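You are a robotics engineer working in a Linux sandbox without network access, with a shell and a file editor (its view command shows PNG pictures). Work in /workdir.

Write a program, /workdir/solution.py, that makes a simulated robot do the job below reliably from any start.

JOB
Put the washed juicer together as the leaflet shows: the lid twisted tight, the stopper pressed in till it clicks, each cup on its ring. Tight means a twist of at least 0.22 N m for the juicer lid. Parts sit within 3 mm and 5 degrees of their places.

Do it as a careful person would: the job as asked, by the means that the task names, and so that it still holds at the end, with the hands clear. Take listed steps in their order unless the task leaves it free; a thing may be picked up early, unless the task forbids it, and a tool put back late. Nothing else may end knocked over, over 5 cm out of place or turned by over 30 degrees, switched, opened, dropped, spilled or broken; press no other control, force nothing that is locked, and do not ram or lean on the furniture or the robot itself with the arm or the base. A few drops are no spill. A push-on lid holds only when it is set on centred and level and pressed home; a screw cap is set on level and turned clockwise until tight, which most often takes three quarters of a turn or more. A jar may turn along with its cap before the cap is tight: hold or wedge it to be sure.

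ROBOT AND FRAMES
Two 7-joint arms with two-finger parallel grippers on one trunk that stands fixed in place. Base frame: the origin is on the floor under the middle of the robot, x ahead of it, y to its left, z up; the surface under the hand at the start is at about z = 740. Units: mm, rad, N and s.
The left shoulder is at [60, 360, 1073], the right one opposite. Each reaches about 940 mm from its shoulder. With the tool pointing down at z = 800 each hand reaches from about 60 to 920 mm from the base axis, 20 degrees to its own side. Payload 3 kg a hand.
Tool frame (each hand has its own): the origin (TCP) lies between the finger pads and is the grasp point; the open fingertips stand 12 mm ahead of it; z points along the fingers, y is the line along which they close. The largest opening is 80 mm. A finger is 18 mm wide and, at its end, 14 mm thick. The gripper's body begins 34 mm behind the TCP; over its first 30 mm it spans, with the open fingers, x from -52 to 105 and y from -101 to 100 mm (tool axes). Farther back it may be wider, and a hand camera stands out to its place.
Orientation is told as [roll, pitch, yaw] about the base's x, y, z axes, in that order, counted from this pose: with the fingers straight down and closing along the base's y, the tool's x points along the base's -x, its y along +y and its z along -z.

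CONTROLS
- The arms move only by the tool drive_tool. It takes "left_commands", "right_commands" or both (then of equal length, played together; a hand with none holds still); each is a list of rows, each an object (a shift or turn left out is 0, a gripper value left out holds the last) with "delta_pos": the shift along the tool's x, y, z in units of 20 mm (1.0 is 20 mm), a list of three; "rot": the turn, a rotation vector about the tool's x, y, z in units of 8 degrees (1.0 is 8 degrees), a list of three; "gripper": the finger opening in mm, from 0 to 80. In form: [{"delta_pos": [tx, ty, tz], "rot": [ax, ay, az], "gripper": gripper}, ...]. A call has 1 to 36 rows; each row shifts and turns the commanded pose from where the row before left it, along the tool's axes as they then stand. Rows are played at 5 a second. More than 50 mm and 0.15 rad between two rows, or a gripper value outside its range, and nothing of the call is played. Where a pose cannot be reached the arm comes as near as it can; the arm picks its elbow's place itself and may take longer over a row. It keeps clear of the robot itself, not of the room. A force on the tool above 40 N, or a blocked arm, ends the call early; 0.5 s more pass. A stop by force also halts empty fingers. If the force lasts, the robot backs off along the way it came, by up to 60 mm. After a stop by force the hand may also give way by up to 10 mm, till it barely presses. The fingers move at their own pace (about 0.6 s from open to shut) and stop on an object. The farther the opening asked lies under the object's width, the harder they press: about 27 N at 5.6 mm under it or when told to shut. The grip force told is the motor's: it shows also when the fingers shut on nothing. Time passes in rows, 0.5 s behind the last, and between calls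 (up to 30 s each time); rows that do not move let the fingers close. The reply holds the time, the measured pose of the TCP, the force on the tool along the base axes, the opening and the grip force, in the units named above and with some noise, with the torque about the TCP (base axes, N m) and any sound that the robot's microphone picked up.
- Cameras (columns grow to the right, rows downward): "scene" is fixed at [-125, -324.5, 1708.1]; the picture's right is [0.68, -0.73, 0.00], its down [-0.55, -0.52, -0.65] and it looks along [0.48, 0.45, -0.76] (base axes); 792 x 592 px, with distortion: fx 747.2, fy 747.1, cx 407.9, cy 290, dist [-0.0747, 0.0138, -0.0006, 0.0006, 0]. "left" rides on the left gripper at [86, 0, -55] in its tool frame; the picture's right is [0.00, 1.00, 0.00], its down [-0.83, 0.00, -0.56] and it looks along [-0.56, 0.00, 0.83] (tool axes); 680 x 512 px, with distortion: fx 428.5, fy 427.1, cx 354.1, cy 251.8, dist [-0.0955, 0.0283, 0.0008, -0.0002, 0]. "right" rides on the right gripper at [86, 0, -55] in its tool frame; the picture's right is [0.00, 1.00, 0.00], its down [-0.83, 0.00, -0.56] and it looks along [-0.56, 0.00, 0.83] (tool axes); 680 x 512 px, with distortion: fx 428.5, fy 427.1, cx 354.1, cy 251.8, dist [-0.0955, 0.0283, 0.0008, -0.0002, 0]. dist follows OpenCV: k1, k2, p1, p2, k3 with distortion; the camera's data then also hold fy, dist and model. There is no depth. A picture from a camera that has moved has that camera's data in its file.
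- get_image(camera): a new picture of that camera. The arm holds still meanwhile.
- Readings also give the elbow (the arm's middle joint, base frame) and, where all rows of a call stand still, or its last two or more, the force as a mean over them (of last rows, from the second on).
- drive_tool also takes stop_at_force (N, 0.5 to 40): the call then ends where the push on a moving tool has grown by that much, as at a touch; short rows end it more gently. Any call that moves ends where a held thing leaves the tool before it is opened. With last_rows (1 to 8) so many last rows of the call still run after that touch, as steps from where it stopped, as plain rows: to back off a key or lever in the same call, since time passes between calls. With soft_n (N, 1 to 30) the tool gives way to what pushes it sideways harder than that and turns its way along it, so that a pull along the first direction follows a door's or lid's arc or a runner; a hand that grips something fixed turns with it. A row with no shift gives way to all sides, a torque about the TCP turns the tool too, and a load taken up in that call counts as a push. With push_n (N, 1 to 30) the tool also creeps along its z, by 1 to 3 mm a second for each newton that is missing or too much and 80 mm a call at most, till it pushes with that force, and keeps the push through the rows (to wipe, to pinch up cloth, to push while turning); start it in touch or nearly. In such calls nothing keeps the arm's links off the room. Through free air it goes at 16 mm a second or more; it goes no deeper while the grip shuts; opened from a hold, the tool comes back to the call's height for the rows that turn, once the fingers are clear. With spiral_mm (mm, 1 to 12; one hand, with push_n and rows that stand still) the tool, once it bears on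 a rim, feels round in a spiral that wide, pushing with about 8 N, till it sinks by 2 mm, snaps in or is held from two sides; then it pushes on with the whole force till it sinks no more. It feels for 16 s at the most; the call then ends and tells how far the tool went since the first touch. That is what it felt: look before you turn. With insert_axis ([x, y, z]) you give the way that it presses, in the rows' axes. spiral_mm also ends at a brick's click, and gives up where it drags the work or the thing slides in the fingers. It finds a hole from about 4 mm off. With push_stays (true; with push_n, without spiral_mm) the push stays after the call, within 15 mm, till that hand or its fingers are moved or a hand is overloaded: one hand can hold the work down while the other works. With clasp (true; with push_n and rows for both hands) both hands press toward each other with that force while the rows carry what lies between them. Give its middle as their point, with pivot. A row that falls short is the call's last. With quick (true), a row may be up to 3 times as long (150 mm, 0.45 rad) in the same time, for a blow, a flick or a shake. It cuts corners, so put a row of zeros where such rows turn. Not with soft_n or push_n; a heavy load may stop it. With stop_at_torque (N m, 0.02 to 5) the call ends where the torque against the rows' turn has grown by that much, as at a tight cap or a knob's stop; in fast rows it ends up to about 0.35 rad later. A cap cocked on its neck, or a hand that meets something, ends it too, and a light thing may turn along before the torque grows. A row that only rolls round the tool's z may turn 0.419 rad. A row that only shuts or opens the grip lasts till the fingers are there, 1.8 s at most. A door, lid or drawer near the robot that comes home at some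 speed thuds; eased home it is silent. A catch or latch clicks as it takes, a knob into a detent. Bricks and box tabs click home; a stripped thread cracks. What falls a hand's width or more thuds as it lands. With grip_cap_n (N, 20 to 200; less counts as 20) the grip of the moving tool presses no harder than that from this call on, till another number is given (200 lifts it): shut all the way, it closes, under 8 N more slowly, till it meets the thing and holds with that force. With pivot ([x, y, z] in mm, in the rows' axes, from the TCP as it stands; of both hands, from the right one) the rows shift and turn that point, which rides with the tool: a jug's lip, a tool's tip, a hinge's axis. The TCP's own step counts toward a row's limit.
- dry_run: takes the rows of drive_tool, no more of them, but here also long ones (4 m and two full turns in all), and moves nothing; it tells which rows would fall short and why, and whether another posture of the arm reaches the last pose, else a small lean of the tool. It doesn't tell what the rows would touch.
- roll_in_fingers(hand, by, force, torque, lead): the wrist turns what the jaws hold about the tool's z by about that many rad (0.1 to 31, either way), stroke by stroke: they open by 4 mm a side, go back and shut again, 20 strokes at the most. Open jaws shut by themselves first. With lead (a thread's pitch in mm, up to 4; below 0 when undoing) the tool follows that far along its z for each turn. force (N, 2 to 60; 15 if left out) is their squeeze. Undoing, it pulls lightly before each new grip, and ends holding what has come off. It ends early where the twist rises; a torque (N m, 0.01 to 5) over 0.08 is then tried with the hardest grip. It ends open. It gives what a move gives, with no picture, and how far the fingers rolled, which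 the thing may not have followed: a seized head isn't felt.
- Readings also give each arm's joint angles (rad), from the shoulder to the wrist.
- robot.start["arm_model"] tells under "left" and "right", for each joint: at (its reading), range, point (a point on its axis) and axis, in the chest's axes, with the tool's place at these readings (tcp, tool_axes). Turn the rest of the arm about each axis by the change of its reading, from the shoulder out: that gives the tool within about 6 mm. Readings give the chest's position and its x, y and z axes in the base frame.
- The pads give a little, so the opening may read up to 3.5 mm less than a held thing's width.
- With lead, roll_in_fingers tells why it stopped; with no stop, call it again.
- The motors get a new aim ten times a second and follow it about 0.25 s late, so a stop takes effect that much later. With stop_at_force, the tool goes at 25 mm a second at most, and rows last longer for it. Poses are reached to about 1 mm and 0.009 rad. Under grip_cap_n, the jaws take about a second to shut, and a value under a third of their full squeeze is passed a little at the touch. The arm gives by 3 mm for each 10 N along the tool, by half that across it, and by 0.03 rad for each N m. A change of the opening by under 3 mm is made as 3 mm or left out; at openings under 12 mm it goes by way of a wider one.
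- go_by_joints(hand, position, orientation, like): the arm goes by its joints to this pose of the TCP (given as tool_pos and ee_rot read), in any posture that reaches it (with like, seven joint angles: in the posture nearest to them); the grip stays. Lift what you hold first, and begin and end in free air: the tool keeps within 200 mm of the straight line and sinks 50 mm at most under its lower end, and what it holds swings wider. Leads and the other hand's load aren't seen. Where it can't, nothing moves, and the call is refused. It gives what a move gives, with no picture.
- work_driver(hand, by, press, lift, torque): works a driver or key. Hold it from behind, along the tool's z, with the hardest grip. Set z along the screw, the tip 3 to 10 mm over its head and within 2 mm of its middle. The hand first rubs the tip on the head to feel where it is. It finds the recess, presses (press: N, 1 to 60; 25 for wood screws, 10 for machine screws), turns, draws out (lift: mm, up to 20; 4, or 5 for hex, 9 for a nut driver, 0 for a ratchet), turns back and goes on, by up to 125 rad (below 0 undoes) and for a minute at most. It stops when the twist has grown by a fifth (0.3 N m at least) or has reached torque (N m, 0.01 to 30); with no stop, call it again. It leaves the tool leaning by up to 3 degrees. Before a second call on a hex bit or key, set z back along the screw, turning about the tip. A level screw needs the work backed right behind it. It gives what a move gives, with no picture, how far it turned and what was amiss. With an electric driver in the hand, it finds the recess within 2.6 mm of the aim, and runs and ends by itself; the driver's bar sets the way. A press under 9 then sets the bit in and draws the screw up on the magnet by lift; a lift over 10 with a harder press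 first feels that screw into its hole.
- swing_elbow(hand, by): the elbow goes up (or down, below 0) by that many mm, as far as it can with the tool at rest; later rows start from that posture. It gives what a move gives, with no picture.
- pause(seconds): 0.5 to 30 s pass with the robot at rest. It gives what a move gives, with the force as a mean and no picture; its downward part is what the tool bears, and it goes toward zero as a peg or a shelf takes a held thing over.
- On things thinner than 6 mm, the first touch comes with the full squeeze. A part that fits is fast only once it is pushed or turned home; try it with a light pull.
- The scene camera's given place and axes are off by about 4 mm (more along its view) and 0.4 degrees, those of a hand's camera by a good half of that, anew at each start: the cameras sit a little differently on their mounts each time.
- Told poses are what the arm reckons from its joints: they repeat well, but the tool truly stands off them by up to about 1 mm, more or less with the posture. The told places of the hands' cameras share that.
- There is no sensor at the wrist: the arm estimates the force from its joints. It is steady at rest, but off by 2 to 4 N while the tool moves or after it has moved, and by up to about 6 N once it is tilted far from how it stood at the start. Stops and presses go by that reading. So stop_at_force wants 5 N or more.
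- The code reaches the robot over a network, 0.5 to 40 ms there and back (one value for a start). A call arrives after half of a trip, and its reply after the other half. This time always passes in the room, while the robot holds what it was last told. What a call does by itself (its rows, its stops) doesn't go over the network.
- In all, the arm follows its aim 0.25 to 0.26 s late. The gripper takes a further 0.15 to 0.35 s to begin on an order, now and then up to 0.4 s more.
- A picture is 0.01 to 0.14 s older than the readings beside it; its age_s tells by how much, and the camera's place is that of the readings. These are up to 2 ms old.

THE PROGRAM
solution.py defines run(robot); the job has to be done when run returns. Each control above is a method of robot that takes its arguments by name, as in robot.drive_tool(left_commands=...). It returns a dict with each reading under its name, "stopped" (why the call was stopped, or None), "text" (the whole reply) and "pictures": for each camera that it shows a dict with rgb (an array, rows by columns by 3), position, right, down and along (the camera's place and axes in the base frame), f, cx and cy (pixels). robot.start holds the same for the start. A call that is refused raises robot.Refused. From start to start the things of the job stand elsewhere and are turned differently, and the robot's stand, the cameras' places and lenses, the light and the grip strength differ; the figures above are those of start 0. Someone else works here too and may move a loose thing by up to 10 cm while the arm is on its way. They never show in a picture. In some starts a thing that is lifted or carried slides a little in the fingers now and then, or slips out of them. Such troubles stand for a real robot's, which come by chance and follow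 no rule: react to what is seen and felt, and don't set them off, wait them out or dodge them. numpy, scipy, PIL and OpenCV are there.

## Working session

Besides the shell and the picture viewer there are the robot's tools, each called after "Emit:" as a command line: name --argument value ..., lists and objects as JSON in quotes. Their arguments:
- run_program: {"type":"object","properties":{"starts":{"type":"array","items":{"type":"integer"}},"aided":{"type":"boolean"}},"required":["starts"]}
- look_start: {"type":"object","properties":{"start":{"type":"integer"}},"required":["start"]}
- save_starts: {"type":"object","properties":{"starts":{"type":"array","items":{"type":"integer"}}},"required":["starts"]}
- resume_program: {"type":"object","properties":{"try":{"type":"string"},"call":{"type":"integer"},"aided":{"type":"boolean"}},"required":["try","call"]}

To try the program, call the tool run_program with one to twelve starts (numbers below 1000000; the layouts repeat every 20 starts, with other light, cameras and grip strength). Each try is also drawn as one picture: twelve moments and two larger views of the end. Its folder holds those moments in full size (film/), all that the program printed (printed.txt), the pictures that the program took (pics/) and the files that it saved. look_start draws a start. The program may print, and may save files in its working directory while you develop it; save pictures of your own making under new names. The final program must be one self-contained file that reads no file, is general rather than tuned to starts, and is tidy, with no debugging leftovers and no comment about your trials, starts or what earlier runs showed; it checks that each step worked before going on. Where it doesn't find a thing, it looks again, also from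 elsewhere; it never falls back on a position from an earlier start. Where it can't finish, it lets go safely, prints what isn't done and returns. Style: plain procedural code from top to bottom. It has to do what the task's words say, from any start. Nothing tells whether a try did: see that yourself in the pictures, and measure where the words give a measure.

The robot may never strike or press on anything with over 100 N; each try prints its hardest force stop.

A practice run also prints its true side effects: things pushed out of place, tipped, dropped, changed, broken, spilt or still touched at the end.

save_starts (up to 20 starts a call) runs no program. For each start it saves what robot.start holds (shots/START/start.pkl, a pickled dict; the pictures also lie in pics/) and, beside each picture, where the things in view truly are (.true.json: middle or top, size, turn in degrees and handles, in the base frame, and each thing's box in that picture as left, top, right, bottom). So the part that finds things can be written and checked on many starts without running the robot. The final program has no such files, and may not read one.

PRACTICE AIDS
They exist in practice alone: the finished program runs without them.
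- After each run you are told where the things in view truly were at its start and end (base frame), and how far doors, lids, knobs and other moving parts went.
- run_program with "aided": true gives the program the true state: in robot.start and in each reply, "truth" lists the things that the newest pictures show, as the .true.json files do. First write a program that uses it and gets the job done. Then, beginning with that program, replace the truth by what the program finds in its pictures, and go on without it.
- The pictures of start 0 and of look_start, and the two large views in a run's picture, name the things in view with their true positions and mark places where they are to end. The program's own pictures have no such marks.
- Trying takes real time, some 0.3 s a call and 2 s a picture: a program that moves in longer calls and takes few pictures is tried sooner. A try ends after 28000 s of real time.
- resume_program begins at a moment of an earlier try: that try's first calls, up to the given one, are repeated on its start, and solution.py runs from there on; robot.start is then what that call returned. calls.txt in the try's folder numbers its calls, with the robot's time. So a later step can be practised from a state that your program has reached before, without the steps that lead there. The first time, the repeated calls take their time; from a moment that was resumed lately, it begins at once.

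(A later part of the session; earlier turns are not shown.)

```bash
cd /workdir && ls && wc -l src/*.py && cat src/a_head.py src/b_shapes.py
```

```text
data
dev
dump.py
dump2.py
pics
runs
shots
solution.py
src
start0
   81 src/a_head.py
  151 src/b_shapes.py
  190 src/c_vision.py
  138 src/d_search.py
  248 src/e_arms.py
  141 src/f_plan.py
  131 src/g_look.py
  312 src/h_job.py
 1392 total
"""Puts the slow juicer together in the order of its leaflet.

Lengths are in mm and angles in rad. The place of a thing is a 4 x 4 matrix with its origin in the
middle of the thing's foot. The pose of a hand is [x, y, z, roll, pitch, yaw], as the robot reads it.
"""
import cv2
import numpy as np
from scipy.ndimage import map_coordinates
from scipy.spatial.transform import Rotation

TABLE = 740.0
HANDS = ('left', 'right')
UP = np.array([0.0, 0.0, 1.0])
DEG = np.pi / 180
TOOL_DOWN = np.diag([-1.0, 1.0, -1.0])

where = {}      # name: place in the base frame, for each thing that is not in a hand
held = {}       # hand: (name, place in the tool frame)
mount = {}      # camera: correction of its place
state = {}      # the robot, its last readings, the work area and the parts on the motor so far
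rng = np.random.default_rng(0)


class Trouble(Exception):
    """A step did not work out."""


# ---------------------------------------------------------------- geometry

def unit(v):
    return v / np.maximum(np.linalg.norm(v, axis=-1, keepdims=True), 1e-9)


def heading(angle):
    return np.array([np.cos(angle), np.sin(angle), 0.0])


def wrap(angle, period=2 * np.pi):
    return (angle + period / 2) % period - period / 2


def frame(position, rotation=np.eye(3)):
    place = np.eye(4)
    place[:3, :3], place[:3, 3] = rotation, position
    return place


def upright(position, yaw=0.0):
    return frame(position, Rotation.from_rotvec(yaw * UP).as_matrix())


def yaw_of(place):
    return np.arctan2(place[1, 0], place[0, 0])


def tilt_of(place):
    return np.arccos(np.clip(place[2, 2], -1, 1))


def carry(place, points):
    return points @ place[:3, :3].T + place[:3, 3]


def local(place, points):
    return (points - place[:3, 3]) @ place[:3, :3]


def shifted(twist, pivot):
    """The motion that turns by twist[3:] about the pivot and shifts by twist[:3]."""
    turn = Rotation.from_rotvec(twist[3:]).as_matrix()
    return frame(pivot - turn @ pivot + twist[:3], turn)


def tool_axes(poses):
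    return Rotation.from_euler('xyz', np.asarray(poses)[..., 3:]).as_matrix() @ TOOL_DOWN


def tool_frame(pose):
    return frame(pose[:3], tool_axes(pose))


# ---------------------------------------------------------------- shapes of the things

def tube(z0, z1, r0, r1=None, wall=99.0, x=0.0, clear=False):
    """An upright round solid with the radius r0 at the height z0 and r1 at z1."""
    return dict(z=(z0, z1), low=(r0,), high=(r1 or r0,), wall=wall, x=x, clear=clear)


def block(z0, z1, low, high=None):
    """A solid between two rectangles, each given as (x0, x1, y0, y1)."""
    return dict(z=(z0, z1), low=low, high=high or low, clear=False)


def ring(r, z, x=0.0, y=0.0, arc=(0, 360)):
    """Points along a level circle, each with its tangent."""
    count = int(max(r, 12) * (arc[1] - arc[0]) * DEG / 3)
    a = (arc[0] + (np.arange(count) + 0.5) * (arc[1] - arc[0]) / count) * DEG
    return np.stack([x + r * np.cos(a), y + r * np.sin(a), z + 0 * a, -np.sin(a), np.cos(a), 0 * a], 1)


def line(a, b, step=2.5):
    """Points along a straight edge, each with its tangent."""
    a, b = np.array(a, float), np.array(b, float)
    length = np.linalg.norm(b - a)
    along = np.linspace(1.5, length - 1.5, max(3, int(length / step)))[:, None]
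    return np.hstack([a + along * unit(b - a), 0 * along + unit(b - a)])


def outline(z, x0, x1, y0, y1, step=2.5):
    corners = [(x0, y0, z), (x1, y0, z), (x1, y1, z), (x0, y1, z)]
    return np.vstack([line(corners[i - 1], corners[i], step) for i in range(4)])


def posts(z0, z1, x0, x1, y0, y1):
    return np.vstack([line((x, y, z0), (x, y, z1)) for x in (x0, x1) for y in (y0, y1)])


def shape(solids, marks, paint, edges=(), flanks=(), period=None):
    """Marks are the level edges that show from above. Flanks are cones, (r0, z0, r1, z1, x), whose
    outline depends on the viewpoint. The period is the turn after which the thing looks the same."""
    skin = []
    for solid in solids:
        z0, z1 = solid['z']
        for t in np.linspace(0, 1, int((z1 - z0) / 9) + 2):
            size = (1 - t) * np.array(solid['low']) + t * np.array(solid['high'])
            z = z0 + t * (z1 - z0)
            skin.append(ring(size[0], z, solid['x'])[::2] if len(size) == 1 else outline(z, *size, step=7))
    skin = np.vstack(skin)[:, :3]
    middle = (skin.min(0) + skin.max(0)) / 2
    return dict(solids=solids, marks=np.vstack(marks), edges=np.vstack([*marks, *edges]), flanks=flanks,
                paint=[(colour, np.vstack(points)[:, :3]) for colour, *points in paint], period=period,
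                skin=skin, middle=middle, reach=np.linalg.norm(skin - middle, axis=1).max(),
                radius=np.hypot(skin[:, 0], skin[:, 1]).max(), height=skin[:, 2].max())


def cup(clear, paint, edges):
    return shape([tube(0, 76, 26.5, 29.5, 2.5, clear=clear), tube(0, 4, 26.5, clear=clear)],
                 [ring(29.6, 76), ring(26.9, 76)], paint, [ring(26.5, 0), *edges], [(26.5, 0, 29.5, 76, 0)])


SHAPES = {
    'motor': shape(
        [block(0, 6, (-140, 140, -65, 65)), tube(6, 95, 60, 57), tube(95, 102, 55.8, wall=4.3), tube(95, 126, 7, 5)],
        [ring(r, 6, x) for r in (31.3, 33.6) for x in (-100, 100)]
        + [ring(r, 102, arc=(-70, 250)) for r in (51.6, 55.8)],
        [('red', ring(25, 95), ring(40, 95)),
         ('light', *[line((x - 18, y, 6), (x + 18, y, 6)) for x in (-100, 100) for y in (-45, -41)])],
        [line((-105, y, 6), (105, y, 6), 6) for y in (-65, 65)] + [line((x, -30, 6), (x, 30, 6)) for x in (-140, 140)],
        period=2 * np.pi),
    'leaflet': shape(
        [block(0, 265, (-210, 210, -96, 96), (-210, 210, 52, 56))],
        [line((-210, -96, 1), (210, -96, 1), 5)],
        [('red', [(x, -80.6, 28) for x in (-162, -42, 106, 136)], [(x, -37.6, 105) for x in (-162, -82, 0, 162)]),
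         ('dark', [(x, -80.6, 28) for x in (56, 66, 86, 156)]), ('light', [(x, -80.6, 28) for x in (-110, -95, 10, 30)])],
        [line((x, -96, 1), (x, 52, 265), 5) for x in (-210, 210)], period=2 * np.pi),
    'block': shape(
        [block(0, 18, (-20, 20, -20, 20))], [outline(18, -20, 20, -20, 20), ring(6.5, 18)],
        [('tan', ring(14, 18))], [outline(0, -20, 20, -20, 20), posts(0, 18, -20, 20, -20, 20)], period=np.pi / 2),
    'hopper': shape(
        [tube(0, 16, 28.3, wall=3), tube(16, 36.5, 28.3, 44, 5), tube(36.5, 45, 44, wall=3.5)],
        [ring(44, 45), ring(40.5, 45)], [('red', ring(42, 45), ring(33, 29))],
        [ring(44, 36.5), ring(40.5, 36.5), ring(20.5, 16), ring(28.3, 0.5)], [(28.3, 0, 28.3, 16, 0), (44, 36.5, 44, 45, 0)]),
    'bowl': shape(
        [tube(0, 50, 49.5, wall=2.5, clear=True), tube(0, 4, 49.5, wall=37), tube(0, 29, 11.5, x=-90),
         block(10, 24, (-82, -49, -8, 8)), block(0, 16, (-11, 11, -56, -49)), block(8, 12, (49, 92, -16, 16)),
         block(12, 30, (48, 93, -16.5, -14.5)), block(12, 30, (48, 93, 14.5, 16.5))],
        [ring(49.5, 50), ring(47, 50), ring(49.5, 4), ring(12.8, 4), ring(11.5, 29, -90), ring(6, 29, -90),
         outline(16, -11, 11, -56, -49), *[line((50, y, 30), (93, y, 30)) for y in (-16.8, 16.8)]],
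        [('orange', outline(16, -9, 9, -55, -51)), ('dark', ring(30, 4), ring(8, 29, -90))],
        [line((-79, y, 24), (-52, y, 24)) for y in (-8, 8)] + [line((50, y, 30), (93, y, 30)) for y in (-14.4, 14.4)],
        [(10.8, 0, 11.5, 29, -90), (49.5, 0, 49.5, 50, 0)], period=2 * np.pi),
    'seal': shape(
        [tube(0, 4, 12, wall=3.5), tube(4, 12, 17.7, wall=9.2)], [ring(18.1, 11.3), ring(8.5, 11.8)], [('white', ring(13, 12))],
        [ring(18.1, 3.6), ring(9, 0)], [(18.1, 4, 18.1, 12, 0)]),
    'gate': shape(
        [block(0, 32, (-5, 5, -13.5, 13.5))], [outline(31.7, -4.9, 4.9, -13.1, 13.1, 1.5)],
        [('yellow', outline(32, -2, 2, -10.5, 10.5))],
        [outline(1.1, -4.7, 4.7, -13.1, 13.1, 1.5), posts(1, 31, -4.9, 4.9, -13.1, 13.1)], period=np.pi),
    'stopper': shape(
        [tube(0, 11.5, 5.8), tube(11.5, 21.5, 11), tube(21.5, 24, 11, 9)], [ring(11.1, 21.6)], [('orange', ring(7, 24))],
        [ring(9.4, 23.4), ring(11, 11.5), ring(5.7, 0)], [(11, 11.5, 11, 21.5, 0), (5.9, 0, 5.9, 11.5, 0)]),
    'auger': shape(
        [tube(0, 30, 19.5, 27), tube(30, 48, 28), tube(48, 58, 27, 20), tube(58, 74, 11)],
        [ring(11, 72.6)], [('brown', ring(6, 74), ring(17, 58))],
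        [ring(11, 57.5), ring(20, -0.5)], [(11, 58, 11, 74, 0)]),
    'cage': shape(
        [tube(0, 6, 45.5, wall=4.3), tube(6, 44, 45.5, wall=4.3, clear=True), tube(44, 55, 45.5, wall=4.3)],
        [ring(r, z) for r in (45.5, 41.2) for z in (55, 6)], [('light', ring(43.5, 55))],
        [ring(45.5, 44), ring(41.2, 44), ring(45.5, 0.5)]),
    'strainer': shape(
        [tube(0, 8, 24.5, wall=6.2), tube(8, 51.5, 24.5, 37.5, 2), tube(51.5, 63.5, 39.5, wall=3.3)],
        [ring(39.5, 63.5), ring(36.2, 63.5)], [('dark', ring(37.8, 63.5))],
        [ring(39.5, 51.5), ring(36, 52.3), ring(18.4, 7), ring(25, 1.5)],
        [(24.5, 8, 37.5, 51, 0), (39.5, 51.5, 39.5, 63.5, 0)]),
    'lid': shape(
        [tube(0, 14, 53.7, wall=3.3), tube(14, 36, 49.7, wall=2.5, clear=True),
         tube(36, 50, 49.7, 24.6, 5, clear=True), tube(50, 95, 24.6, wall=4, clear=True)],
        [ring(24.6, 95), ring(20.8, 95), ring(53.7, 14), ring(49.7, 36.3), ring(20.8, 50)], [('plain', ring(35, 44))],
        [ring(53.7, 0), ring(47.2, 14), ring(24.7, 50.8)], [(24.6, 50, 24.6, 95, 0)]),
    'pulp cup': cup(False, [('dark', ring(28, 76), ring(10, 60))], []),
    'pusher': shape(
        [tube(0, 43, 19), tube(43, 50, 19, 25), tube(50, 53, 25), tube(53, 86, 14), tube(86, 88, 14, 11)],
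        [ring(13.9, 86), ring(25, 53)], [('dark', ring(7, 88), ring(20, 53))],
        [ring(18.8, 0), ring(13.7, 53)], [(14, 53, 14, 85, 0), (19, 0, 19, 43, 0)]),
    'juice cup': cup(True, [('plain', ring(28, 76))], [ring(23.8, 4.5)]),
    'finger': shape(
        [block(-12, 12, (-9, 9, 0, 16), (-9, 9, 0, 14)), block(-36, -12, (-11, 11, 2, 30), (-10, 10, 0, 18))],
        [outline(12, -9, 9, 0, 14)], []),
}


def gap(name, points, opaque=False):
    """Signed distance from points, given in the thing's own frame, to its solids."""
    x, y, z = points[..., 0], points[..., 1], points[..., 2]
    nearest = np.full(x.shape, np.inf)
    for solid in SHAPES[name]['solids']:
        if opaque and solid['clear']:
            continue
        z0, z1 = solid['z']
        t = np.clip((z - z0) / (z1 - z0), 0, 1)
        size = [a + t * (b - a) for a, b in zip(solid['low'], solid['high'])]
        if len(size) == 1:
            beyond = np.hypot(x - solid['x'], y) - size[0]
            apart = [np.maximum(beyond, -beyond - solid['wall'])]
        else:
            apart = [np.maximum(size[0] - x, x - size[1]), np.maximum(size[2] - y, y - size[3])]
        apart.append(np.maximum(z0 - z, z - z1))
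        outside = np.sqrt(sum(np.maximum(d, 0) ** 2 for d in apart))
        nearest = np.minimum(nearest, outside + np.minimum(np.maximum.reduce(apart), 0))
    return nearest
```

```bash
cd /workdir && cat src/c_vision.py src/d_search.py
```

```text
# ---------------------------------------------------------------- pictures

LENS = frame([86, 0, -55], np.array([[0, 1, 0], [-0.8273, 0, -0.5618], [-0.5618, 0, 0.8273]]).T)
SECTORS = 8
COLOURS = ('red', 'orange', 'yellow', 'brown', 'tan', 'white', 'light', 'dark', 'plain')


def colour_maps(rgb):
    """One map for each of COLOURS, from a picture in which the lit table has the value 1."""
    hue, sat, value = cv2.split(cv2.cvtColor(rgb, cv2.COLOR_RGB2HSV))
    hue, shade = (hue + 60) % 360 - 60, min(np.median(value[:350]), 1)
    maps = dict(red=(abs(hue) < 11) & (sat > 0.3), orange=(abs(hue - 25) < 10) & (sat > 0.62),
                yellow=(abs(hue - 50) < 12) & (sat > 0.5), brown=(abs(hue - 19) < 8) & (sat > 0.28) & (value < 1.3),
                tan=(abs(hue - 31) < 7) & (abs(sat - 0.45) < 0.18), white=(sat < 0.28) & (value > 1.1 * shade),
                light=(sat < 0.25) & (value > 0.9 * shade), dark=(sat < 0.35) & (value < 0.78),
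                plain=(sat < 0.2) & (value > 0.55 * shade) & (value < 1.25))
    return np.stack([maps[colour] for colour in COLOURS])


def find_edges(rgb):
    """Edge points to a fraction of a pixel and, for each sector of direction, a map of the nearest one."""
    dx, dy = cv2.Sobel(rgb, cv2.CV_32F, 1, 0), cv2.Sobel(rgb, cv2.CV_32F, 0, 1)
    xx, yy, xy = (dx * dx).mean(2), (dy * dy).mean(2), (dx * dy).mean(2)
    angle = 0.5 * np.arctan2(2 * xy, xx - yy)
    size = np.sqrt((xx + yy + np.hypot(xx - yy, 2 * xy)) / 2)
    noise = max(np.median(size), 2.0)
    slopes = [(8 * size * f(angle)).astype(np.int16) for f in (np.cos, np.sin)]
    rows, cols = np.nonzero(cv2.Canny(*slopes, 8 * 1.7 * noise, 8 * 3.3 * noise, L2gradient=True))
    points, angle = np.stack([cols, rows], 1).astype(np.float32), angle[rows, cols]
    normal = np.stack([np.cos(angle), np.sin(angle)], 1)
    a, b, c = [map_coordinates(size, (points + k * normal).T[::-1], order=1, mode='nearest') for k in (-1, 0, 1)]
    points += normal * np.clip(0.5 * (a - c) / np.minimum(a - 2 * b + c, -1e-3), -0.7, 0.7)[:, None]
    nearest = np.zeros((SECTORS, *size.shape), np.uint16)
    for sector in range(SECTORS):
        chosen = np.nonzero(abs(wrap(angle - sector * np.pi / SECTORS, np.pi)) < 20 * DEG)[0]
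        if len(chosen):
            others = np.ones(size.shape, np.uint8)
            others[rows[chosen], cols[chosen]] = 0
            labels = cv2.distanceTransformWithLabels(others, cv2.DIST_L2, 5, labelType=cv2.DIST_LABEL_PIXEL)[1]
            nearest[sector] = chosen[labels - 1]
    return np.vstack([points, [[-99, -99]]]).astype(np.float32), nearest


def make_view(picture, hand, tool, opening):
    lens = np.array([[picture['f'], 0, picture['cx']], [0, picture['fy'], picture['cy']], [0, 0, 1]])
    maps = cv2.initUndistortRectifyMap(lens, np.array(picture['dist']), None, lens, picture['rgb'].shape[1::-1], cv2.CV_32F)
    rgb = cv2.GaussianBlur(cv2.remap(picture['rgb'].astype(np.float32), *maps, cv2.INTER_CUBIC, None, cv2.BORDER_REPLICATE), (0, 0), 0.8)
    points, nearest = find_edges(rgb)
    greys = state.setdefault('greys', {}).setdefault(hand, [])
    greys.append(np.median(rgb[:350], (0, 1)))
    fingers = [('finger', tool @ upright([0, side * opening / 2, 0], (1 - side) * np.pi / 2)) for side in (1, -1)]
    return dict(hand=hand, tool=tool, lens=lens, size=np.array(rgb.shape[1::-1]), points=points, nearest=nearest,
                colours=colour_maps(np.maximum(rgb, 0) / np.median(greys[:8], 0)), fingers=fingers)


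def camera_of(view):
    return view['tool'] @ LENS @ mount.get(view['hand'], np.eye(4))


def project(view, points):
    """The pixels of points in the base frame, and their depths."""
    seen = local(camera_of(view), points) @ view['lens'].T
    return seen[..., :2] / np.maximum(seen[..., 2:], 1e-3), seen[..., 2]


def in_picture(view, pixels):
    return ((pixels > 3) & (pixels < view['size'] - 4)).all(-1)


def cell(view, pixels):
    """Row and column of the pixels."""
    index = np.clip(pixels + 0.5, 0, view['size'] - 1).astype(np.intp)
    return index[..., 1], index[..., 0]


def sector_of(normals):
    return np.round(np.arctan2(normals[..., 1], normals[..., 0]) * SECTORS / np.pi).astype(np.intp) % SECTORS


def normals_of(view, points, tangents):
    along = unit(project(view, points + 0.1 * tangents)[0] - project(view, points)[0])
    return along[..., ::-1] * [-1, 1]


def in_sight(view, points, scene):
    """Which points lie in the picture with nothing of the scene, a list of (name, place), before them."""
    eye = camera_of(view)[:3, 3]
    free = in_picture(view, project(view, points)[0])
    rays, length = unit(eye - points), np.linalg.norm(eye - points, axis=1)
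    for name, place in scene + view['fingers']:
        middle, reach = carry(place, SHAPES[name]['middle']), SHAPES[name]['reach']
        closest = ((middle - points) * rays).sum(1)
        chord = np.sqrt(np.maximum(reach ** 2 - ((middle - points) ** 2).sum(1) + closest ** 2, 0))
        first, last = np.maximum(closest - chord, 1.5), np.minimum(closest + chord, length)
        hit = np.nonzero(free & (last > first))[0]
        if len(hit):
            steps = first[hit, None] + (last - first)[hit, None] * np.linspace(0, 1, 64) ** 1.3
            path = local(place, points[hit, None] + steps[..., None] * rays[hit, None])
            free[hit] = gap(name, path.astype(np.float32), True).min(1) > (1.0 if name == 'finger' else -0.3)
    return free


def edges_from(eye, name, place):
    """The edges of a thing as seen from the eye: points and tangents in the base frame."""
    eye = local(place, eye)
    edges = [SHAPES[name]['edges']]
    for r0, z0, r1, z1, x in SHAPES[name]['flanks']:
        cosine = (r0 + (r1 - r0) / (z1 - z0) * (eye[2] - z0)) / max(np.hypot(eye[0] - x, eye[1]), 1e-6)
        for side in (1, -1) if abs(cosine) < 0.9 else ():
            out = heading(np.arctan2(eye[1], eye[0] - x) + side * np.arccos(cosine))
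            edges.append(line(r0 * out + [x, 0, z0], r1 * out + [x, 0, z1]))
    edges = np.vstack(edges)
    return carry(place, edges[:, :3]), edges[:, 3:] @ place[:3, :3].T


def pixel_rates(view, points, pivot):
    """How the pixels of points change with each of the six parts of a twist about the pivot."""
    moves = [0.1 * axis + 0 * points for axis in np.eye(3)] + [np.cross(1e-3 * axis, points - pivot) for axis in np.eye(3)]
    rates = np.stack([project(view, points + move)[0] - project(view, points)[0] for move in moves], -1)
    return rates / np.repeat([0.1, 1e-3], 3)


def expected(view, group, others, pivot):
    """What the view should show of a group of things: its edges and its coloured points."""
    eye = camera_of(view)[:3, 3]
    points, tangents = map(np.vstack, zip(*[edges_from(eye, *thing) for thing in group]))
    paint = [(COLOURS.index(colour), carry(place, spots)) for name, place in group for colour, spots in SHAPES[name]['paint']]
    colours = np.concatenate([np.full(len(spots), colour) for colour, spots in paint])
    spots = np.vstack([spots for _, spots in paint])
    free = in_sight(view, np.vstack([points, spots]), group + others)
    edge_free, spot_free = free[:len(points)], free[len(points):]
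    points, spots = points[edge_free], spots[spot_free]
    pixels, depth = project(view, points)
    normals = normals_of(view, points, tangents[edge_free])
    return dict(view=view, pixels=pixels, normals=normals, sectors=sector_of(normals), rates=pixel_rates(view, points, pivot),
                slack=np.hypot(0.8, 0.25 * view['lens'][0, 0] / depth), colours=colours[spot_free],
                spots=project(view, spots)[0], spot_rates=pixel_rates(view, spots, pivot))


def misses(model, twists):
    """For each twist: the way from each expected edge point to the nearest edge, across it and in all."""
    view = model['view']
    pixels = model['pixels'] + np.tensordot(twists, model['rates'], (1, 2))
    way = view['points'][view['nearest'][(model['sectors'], *cell(view, pixels))]] - pixels
    across = (way * model['normals']).sum(-1)
    return across, np.maximum(abs(across), np.linalg.norm(way, axis=-1) - 1.0)


def freedom(shift, turn, axes=np.eye(3)):
    """Twists, as columns, that are one standard deviation of a place along and about the given axes."""
    spread = np.kron(np.eye(2), axes) * np.concatenate([shift, np.array(turn) * DEG])
    return spread[:, spread.any(0)]


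def fit(views, group, others, spread, pivot=None, starts=120):
    """Moves a group of things as one body, within the spread, till its edges lie on those of the views.
    Gives the motion, the shares of its edges and colours that the views bear out, and the edges' count."""
    pivot = group[0][1][:3, 3] if pivot is None else pivot
    motion, best, size = np.eye(4), np.zeros(spread.shape[1]), spread.shape[1]
    for scatter, widths in ((1.2, (4, 3, 2, 1.5, 1, 1)), (0.25, (2, 1.5, 1, 1, 1))):
        moved = [(name, motion @ place) for name, place in group]
        models = [expected(view, moved, others, carry(motion, pivot)) for view in views]
        models = [model for model in models if len(model['pixels']) > 5]
        count = sum(len(model['pixels']) for model in models)
        if not models:
            return dict(motion=motion, edges=0.0, colour=0.0, count=0, models=[])
        weight = min(0.5, 8 / count ** 0.5)
        tries = scatter * rng.standard_normal((starts if scatter > 1 else starts // 4, size))
        tries[0] = 0
        for width in widths:
            normal, pull = np.eye(size), -(best + tries)
            for model in models:
                rates = np.einsum('ni,nij->nj', model['normals'], model['rates']) @ spread
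                across, apart = misses(model, tries @ spread.T)
                slack = width * model['slack']
                trust = weight * np.exp(-0.5 * (apart / slack) ** 2) / model['slack'] ** 2
                normal = normal + (trust @ (rates[:, :, None] * rates[:, None]).reshape(len(rates), -1)).reshape(-1, size, size)
                pull = pull + (trust * across) @ rates
            tries = tries + np.linalg.solve(normal, pull[..., None])[..., 0]
        twists = tries @ spread.T
        edges = sum(np.exp(-0.5 * (misses(m, twists)[1] / m['slack']) ** 2).sum(1) for m in models)
        colour = sum(m['view']['colours'][(m['colours'], *cell(m['view'], m['spots'] + np.tensordot(twists, m['spot_rates'], (1, 2))))].sum(1)
                     for m in models)
        k = np.argmax(weight * (edges + 0.3 * colour) - 0.5 * ((best + tries) ** 2).sum(1))
        best, motion = best + tries[k], shifted(twists[k], carry(motion, pivot)) @ motion
    spots = sum(len(model['spots']) for model in models)
    return dict(motion=motion, edges=edges[k] / count, colour=(colour[k] + 0.5) / (spots + 1), count=count,
                models=models, twist=twists[k])


# ---------------------------------------------------------------- finding things

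GRID = 2.0


def scene(*without):
    """All known things but the named ones, as a list of (name, place)."""
    return [(name, place) for name, place in where.items() if name not in without]


def on_table(name, shift=3.0, turn=3.0):
    return freedom([shift, shift, 0.5], [0, 0, turn if SHAPES[name]['period'] else 0])


def open_pixels(view, blockers):
    """A map of the pixels that are not covered by the fingers or the given things."""
    covered = np.zeros(view['size'][::-1], np.uint8)
    for name, place in blockers + view['fingers']:
        skin = SHAPES[name]['skin']
        pixels, depth = project(view, carry(place, skin[skin[:, 2] > 8] if name == 'motor' else skin))
        if (depth > 20).any():
            cv2.fillConvexPoly(covered, cv2.convexHull(pixels[depth > 20].astype(np.int32)), 1)
    return covered == 0


def layer(views, masks, xs, ys, z, slack):
    """How well the views together show, over a level plane, an edge of each direction and each colour."""
    grid = np.stack([*np.meshgrid(xs, ys, indexing='ij'), np.full((len(xs), len(ys)), z)], -1).reshape(-1, 3)
    total, count = np.zeros((SECTORS + len(COLOURS), len(grid)), np.float32), np.full(len(grid), 0.3, np.float32)
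    for view, mask in zip(views, masks):
        pixels, depth = project(view, grid)
        seen = np.nonzero(in_picture(view, pixels) & mask[cell(view, pixels)])[0]
        pixels, reach = pixels[seen].astype(np.float32), slack * view['lens'][0, 0] / depth[seen]
        index = cell(view, pixels)
        steps = [project(view, grid[seen] + axis)[0] - pixels for axis in np.eye(3)[:2]]
        for sector in range(SECTORS):
            along = steps[0] * np.cos(sector * np.pi / SECTORS) + steps[1] * np.sin(sector * np.pi / SECTORS)
            way = view['points'][view['nearest'][(sector_of(along[:, ::-1] * [-1, 1]), *index)]] - pixels
            total[sector, seen] += np.exp(-0.5 * np.minimum((way ** 2).sum(1) / reach ** 2, 50))
        total[SECTORS:, seen] += view['colours'][:, index[0], index[1]]
        count[seen] += 1
    return (total / count).reshape(-1, len(xs), len(ys))


def guesses(views, name, low, high, blockers, slack=1.5, number=5):
    """The likeliest places of a thing that stands on the table between the corners low and high."""
    model, margin = SHAPES[name], int(SHAPES[name]['radius'] / GRID) + 16
    xs, ys = [np.arange(low[i] - margin * GRID, high[i] + margin * GRID, GRID) for i in (0, 1)]
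    masks = [open_pixels(view, blockers) for view in views]
    marks = model['marks'][::len(model['marks']) // 90 + 1]
    paint = [(SECTORS + COLOURS.index(colour), spots[::len(spots) // 15 + 1]) for colour, spots in model['paint']]
    heights = {round(z) for points in [marks] + [spots for _, spots in paint] for z in points[:, 2]}
    layers = {z: layer(views, masks, xs, ys, TABLE + z, slack) for z in heights}

    def mean(kinds, points):
        cells = np.round(points[:, :2] / GRID).astype(int) + margin
        return sum(layers[round(z)][kind, i:i + len(xs) - 2 * margin, j:j + len(ys) - 2 * margin]
                   for kind, (i, j), z in zip(kinds, cells, points[:, 2])) / len(points)

    yaws = np.arange(0, model['period'] or 1e-3, min(2.5 * slack / model['radius'], 0.2))
    score, best_yaw = 0.0, 0.0
    for yaw in yaws:
        turn = upright([0, 0, 0], yaw)
        kinds = sector_of(carry(turn, marks[:, 3:]))
        value = mean(kinds, carry(turn, marks[:, :3]))
        for kind, spots in paint:
            value = value * (0.25 + mean([kind] * len(spots), carry(turn, spots)))
        score, best_yaw = np.maximum(score, value), np.where(value > score, yaw, best_yaw)
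    grid = np.stack(np.meshgrid(xs[margin:-margin], ys[margin:-margin], [TABLE], indexing='ij'), -1)[:, :, 0]
    for other, place in scene(name):
        if place[2, 3] < TABLE + 3:
            score[gap(other, local(place, grid + 3 * UP)) < 3] = 0
            score[np.linalg.norm(grid - place[:3, 3], axis=-1) < 25] = 0
    found = []
    for _ in range(number):
        k = np.unravel_index(score.argmax(), score.shape)
        found.append(upright(grid[k], best_yaw[k]))
        score[np.linalg.norm(grid - grid[k], axis=-1) < 8] = 0
    return found


def merit(result):
    return result['edges'] * (0.3 + 0.7 * result['colour']) * result['count'] / (result['count'] + 10)


def search(views, name, low, high, slack=1.5):
    """The best place for a thing on the table, and how well the views bear it out."""
    blockers = [thing for thing in scene(name) if thing[0] in ('motor', 'leaflet')]
    best = (0.0, None)
    for place in guesses(views, name, low, high, blockers, slack):
        near = [view for view in views if in_picture(view, project(view, carry(place, SHAPES[name]['skin']))[0]).any()]
        result = fit(near, [(name, place)], scene(name), on_table(name, 2 * slack, 2.0), starts=40)
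        if merit(result) > best[0]:
            best = (merit(result), result['motion'] @ place)
    return best


def calibrate(views, names):
    """Adjusts the mounts of the cameras and the places of the things till all views agree."""
    size = 12 + 3 * len(names)
    normal = np.diag(np.concatenate([np.tile([2.0] * 3 + [0.005] * 3, 2), np.tile([5, 5, 0.1], len(names))]) ** -2.0)
    pull = np.zeros(size)
    for h, hand in enumerate(HANDS):
        so_far = mount.get(hand, np.eye(4))
        pull[6 * h:6 * h + 6] = -np.diag(normal)[:6] * np.append(so_far[:3, 3], Rotation.from_matrix(so_far[:3, :3]).as_rotvec())
    sightings = []
    for view in views:
        camera, h = camera_of(view), HANDS.index(view['hand'])
        for n, name in enumerate(names):
            place = where[name]
            result = fit([view], [(name, place)], scene(name), freedom([2.5, 2.5, 1.5], [0, 0, bool(SHAPES[name]['period'])]), starts=40)
            if result['edges'] < 0.4 or result['count'] < 0.3 * len(SHAPES[name]['marks']):
                continue
            model = result['models'][0]
            apart = misses(model, result['twist'][None])[1][0]
            rates = np.einsum('ni,nij->nj', model['normals'], model['rates'])
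            known = (rates.T * np.exp(-0.5 * (apart / model['slack']) ** 2) / model['slack'] ** 2) @ rates * 0.3
            parts = [0, 1, 2, 5]
            spread = np.linalg.inv(known[np.ix_(parts, parts)] + np.diag([1e-3, 1e-3, 1e-3, 1.0]))
            weight = np.linalg.inv(spread + np.diag([0.3, 0.3, 0.5, 0.003]) ** 2)
            effect = np.zeros((6, size))
            effect[:3, 6 * h:6 * h + 3] = effect[3:, 6 * h + 3:6 * h + 6] = -camera[:3, :3]
            effect[:3, 6 * h + 3:6 * h + 6] = -np.cross(camera[:3, :3].T, place[:3, 3] - camera[:3, 3]).T
            effect[[0, 1, 5], 12 + 3 * n + np.arange(3)] = 1
            seen = np.append((result['motion'] @ place - place)[:3, 3], yaw_of(result['motion']))
            sightings.append((effect[parts], weight, seen))
    step = np.zeros(size)
    for tolerance in (1e4, 30, 10, 10):
        trust = [1 / (1 + (seen - a @ step) @ w @ (seen - a @ step) / tolerance) for a, w, seen in sightings]
        step = np.linalg.solve(normal + sum(t * a.T @ w @ a for t, (a, w, _) in zip(trust, sightings)),
                               pull + sum(t * a.T @ w @ seen for t, (a, w, seen) in zip(trust, sightings)))
    for h, hand in enumerate(HANDS):
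        mount[hand] = mount.get(hand, np.eye(4)) @ shifted(step[6 * h:6 * h + 6], np.zeros(3))
    for name, (x, y, yaw) in zip(names, step[12:].reshape(-1, 3)):
        where[name] = upright([*where[name][:2, 3] + [x, y], TABLE], yaw_of(where[name]) + yaw)
    return np.array([seen - a @ step for a, w, seen in sightings])
```

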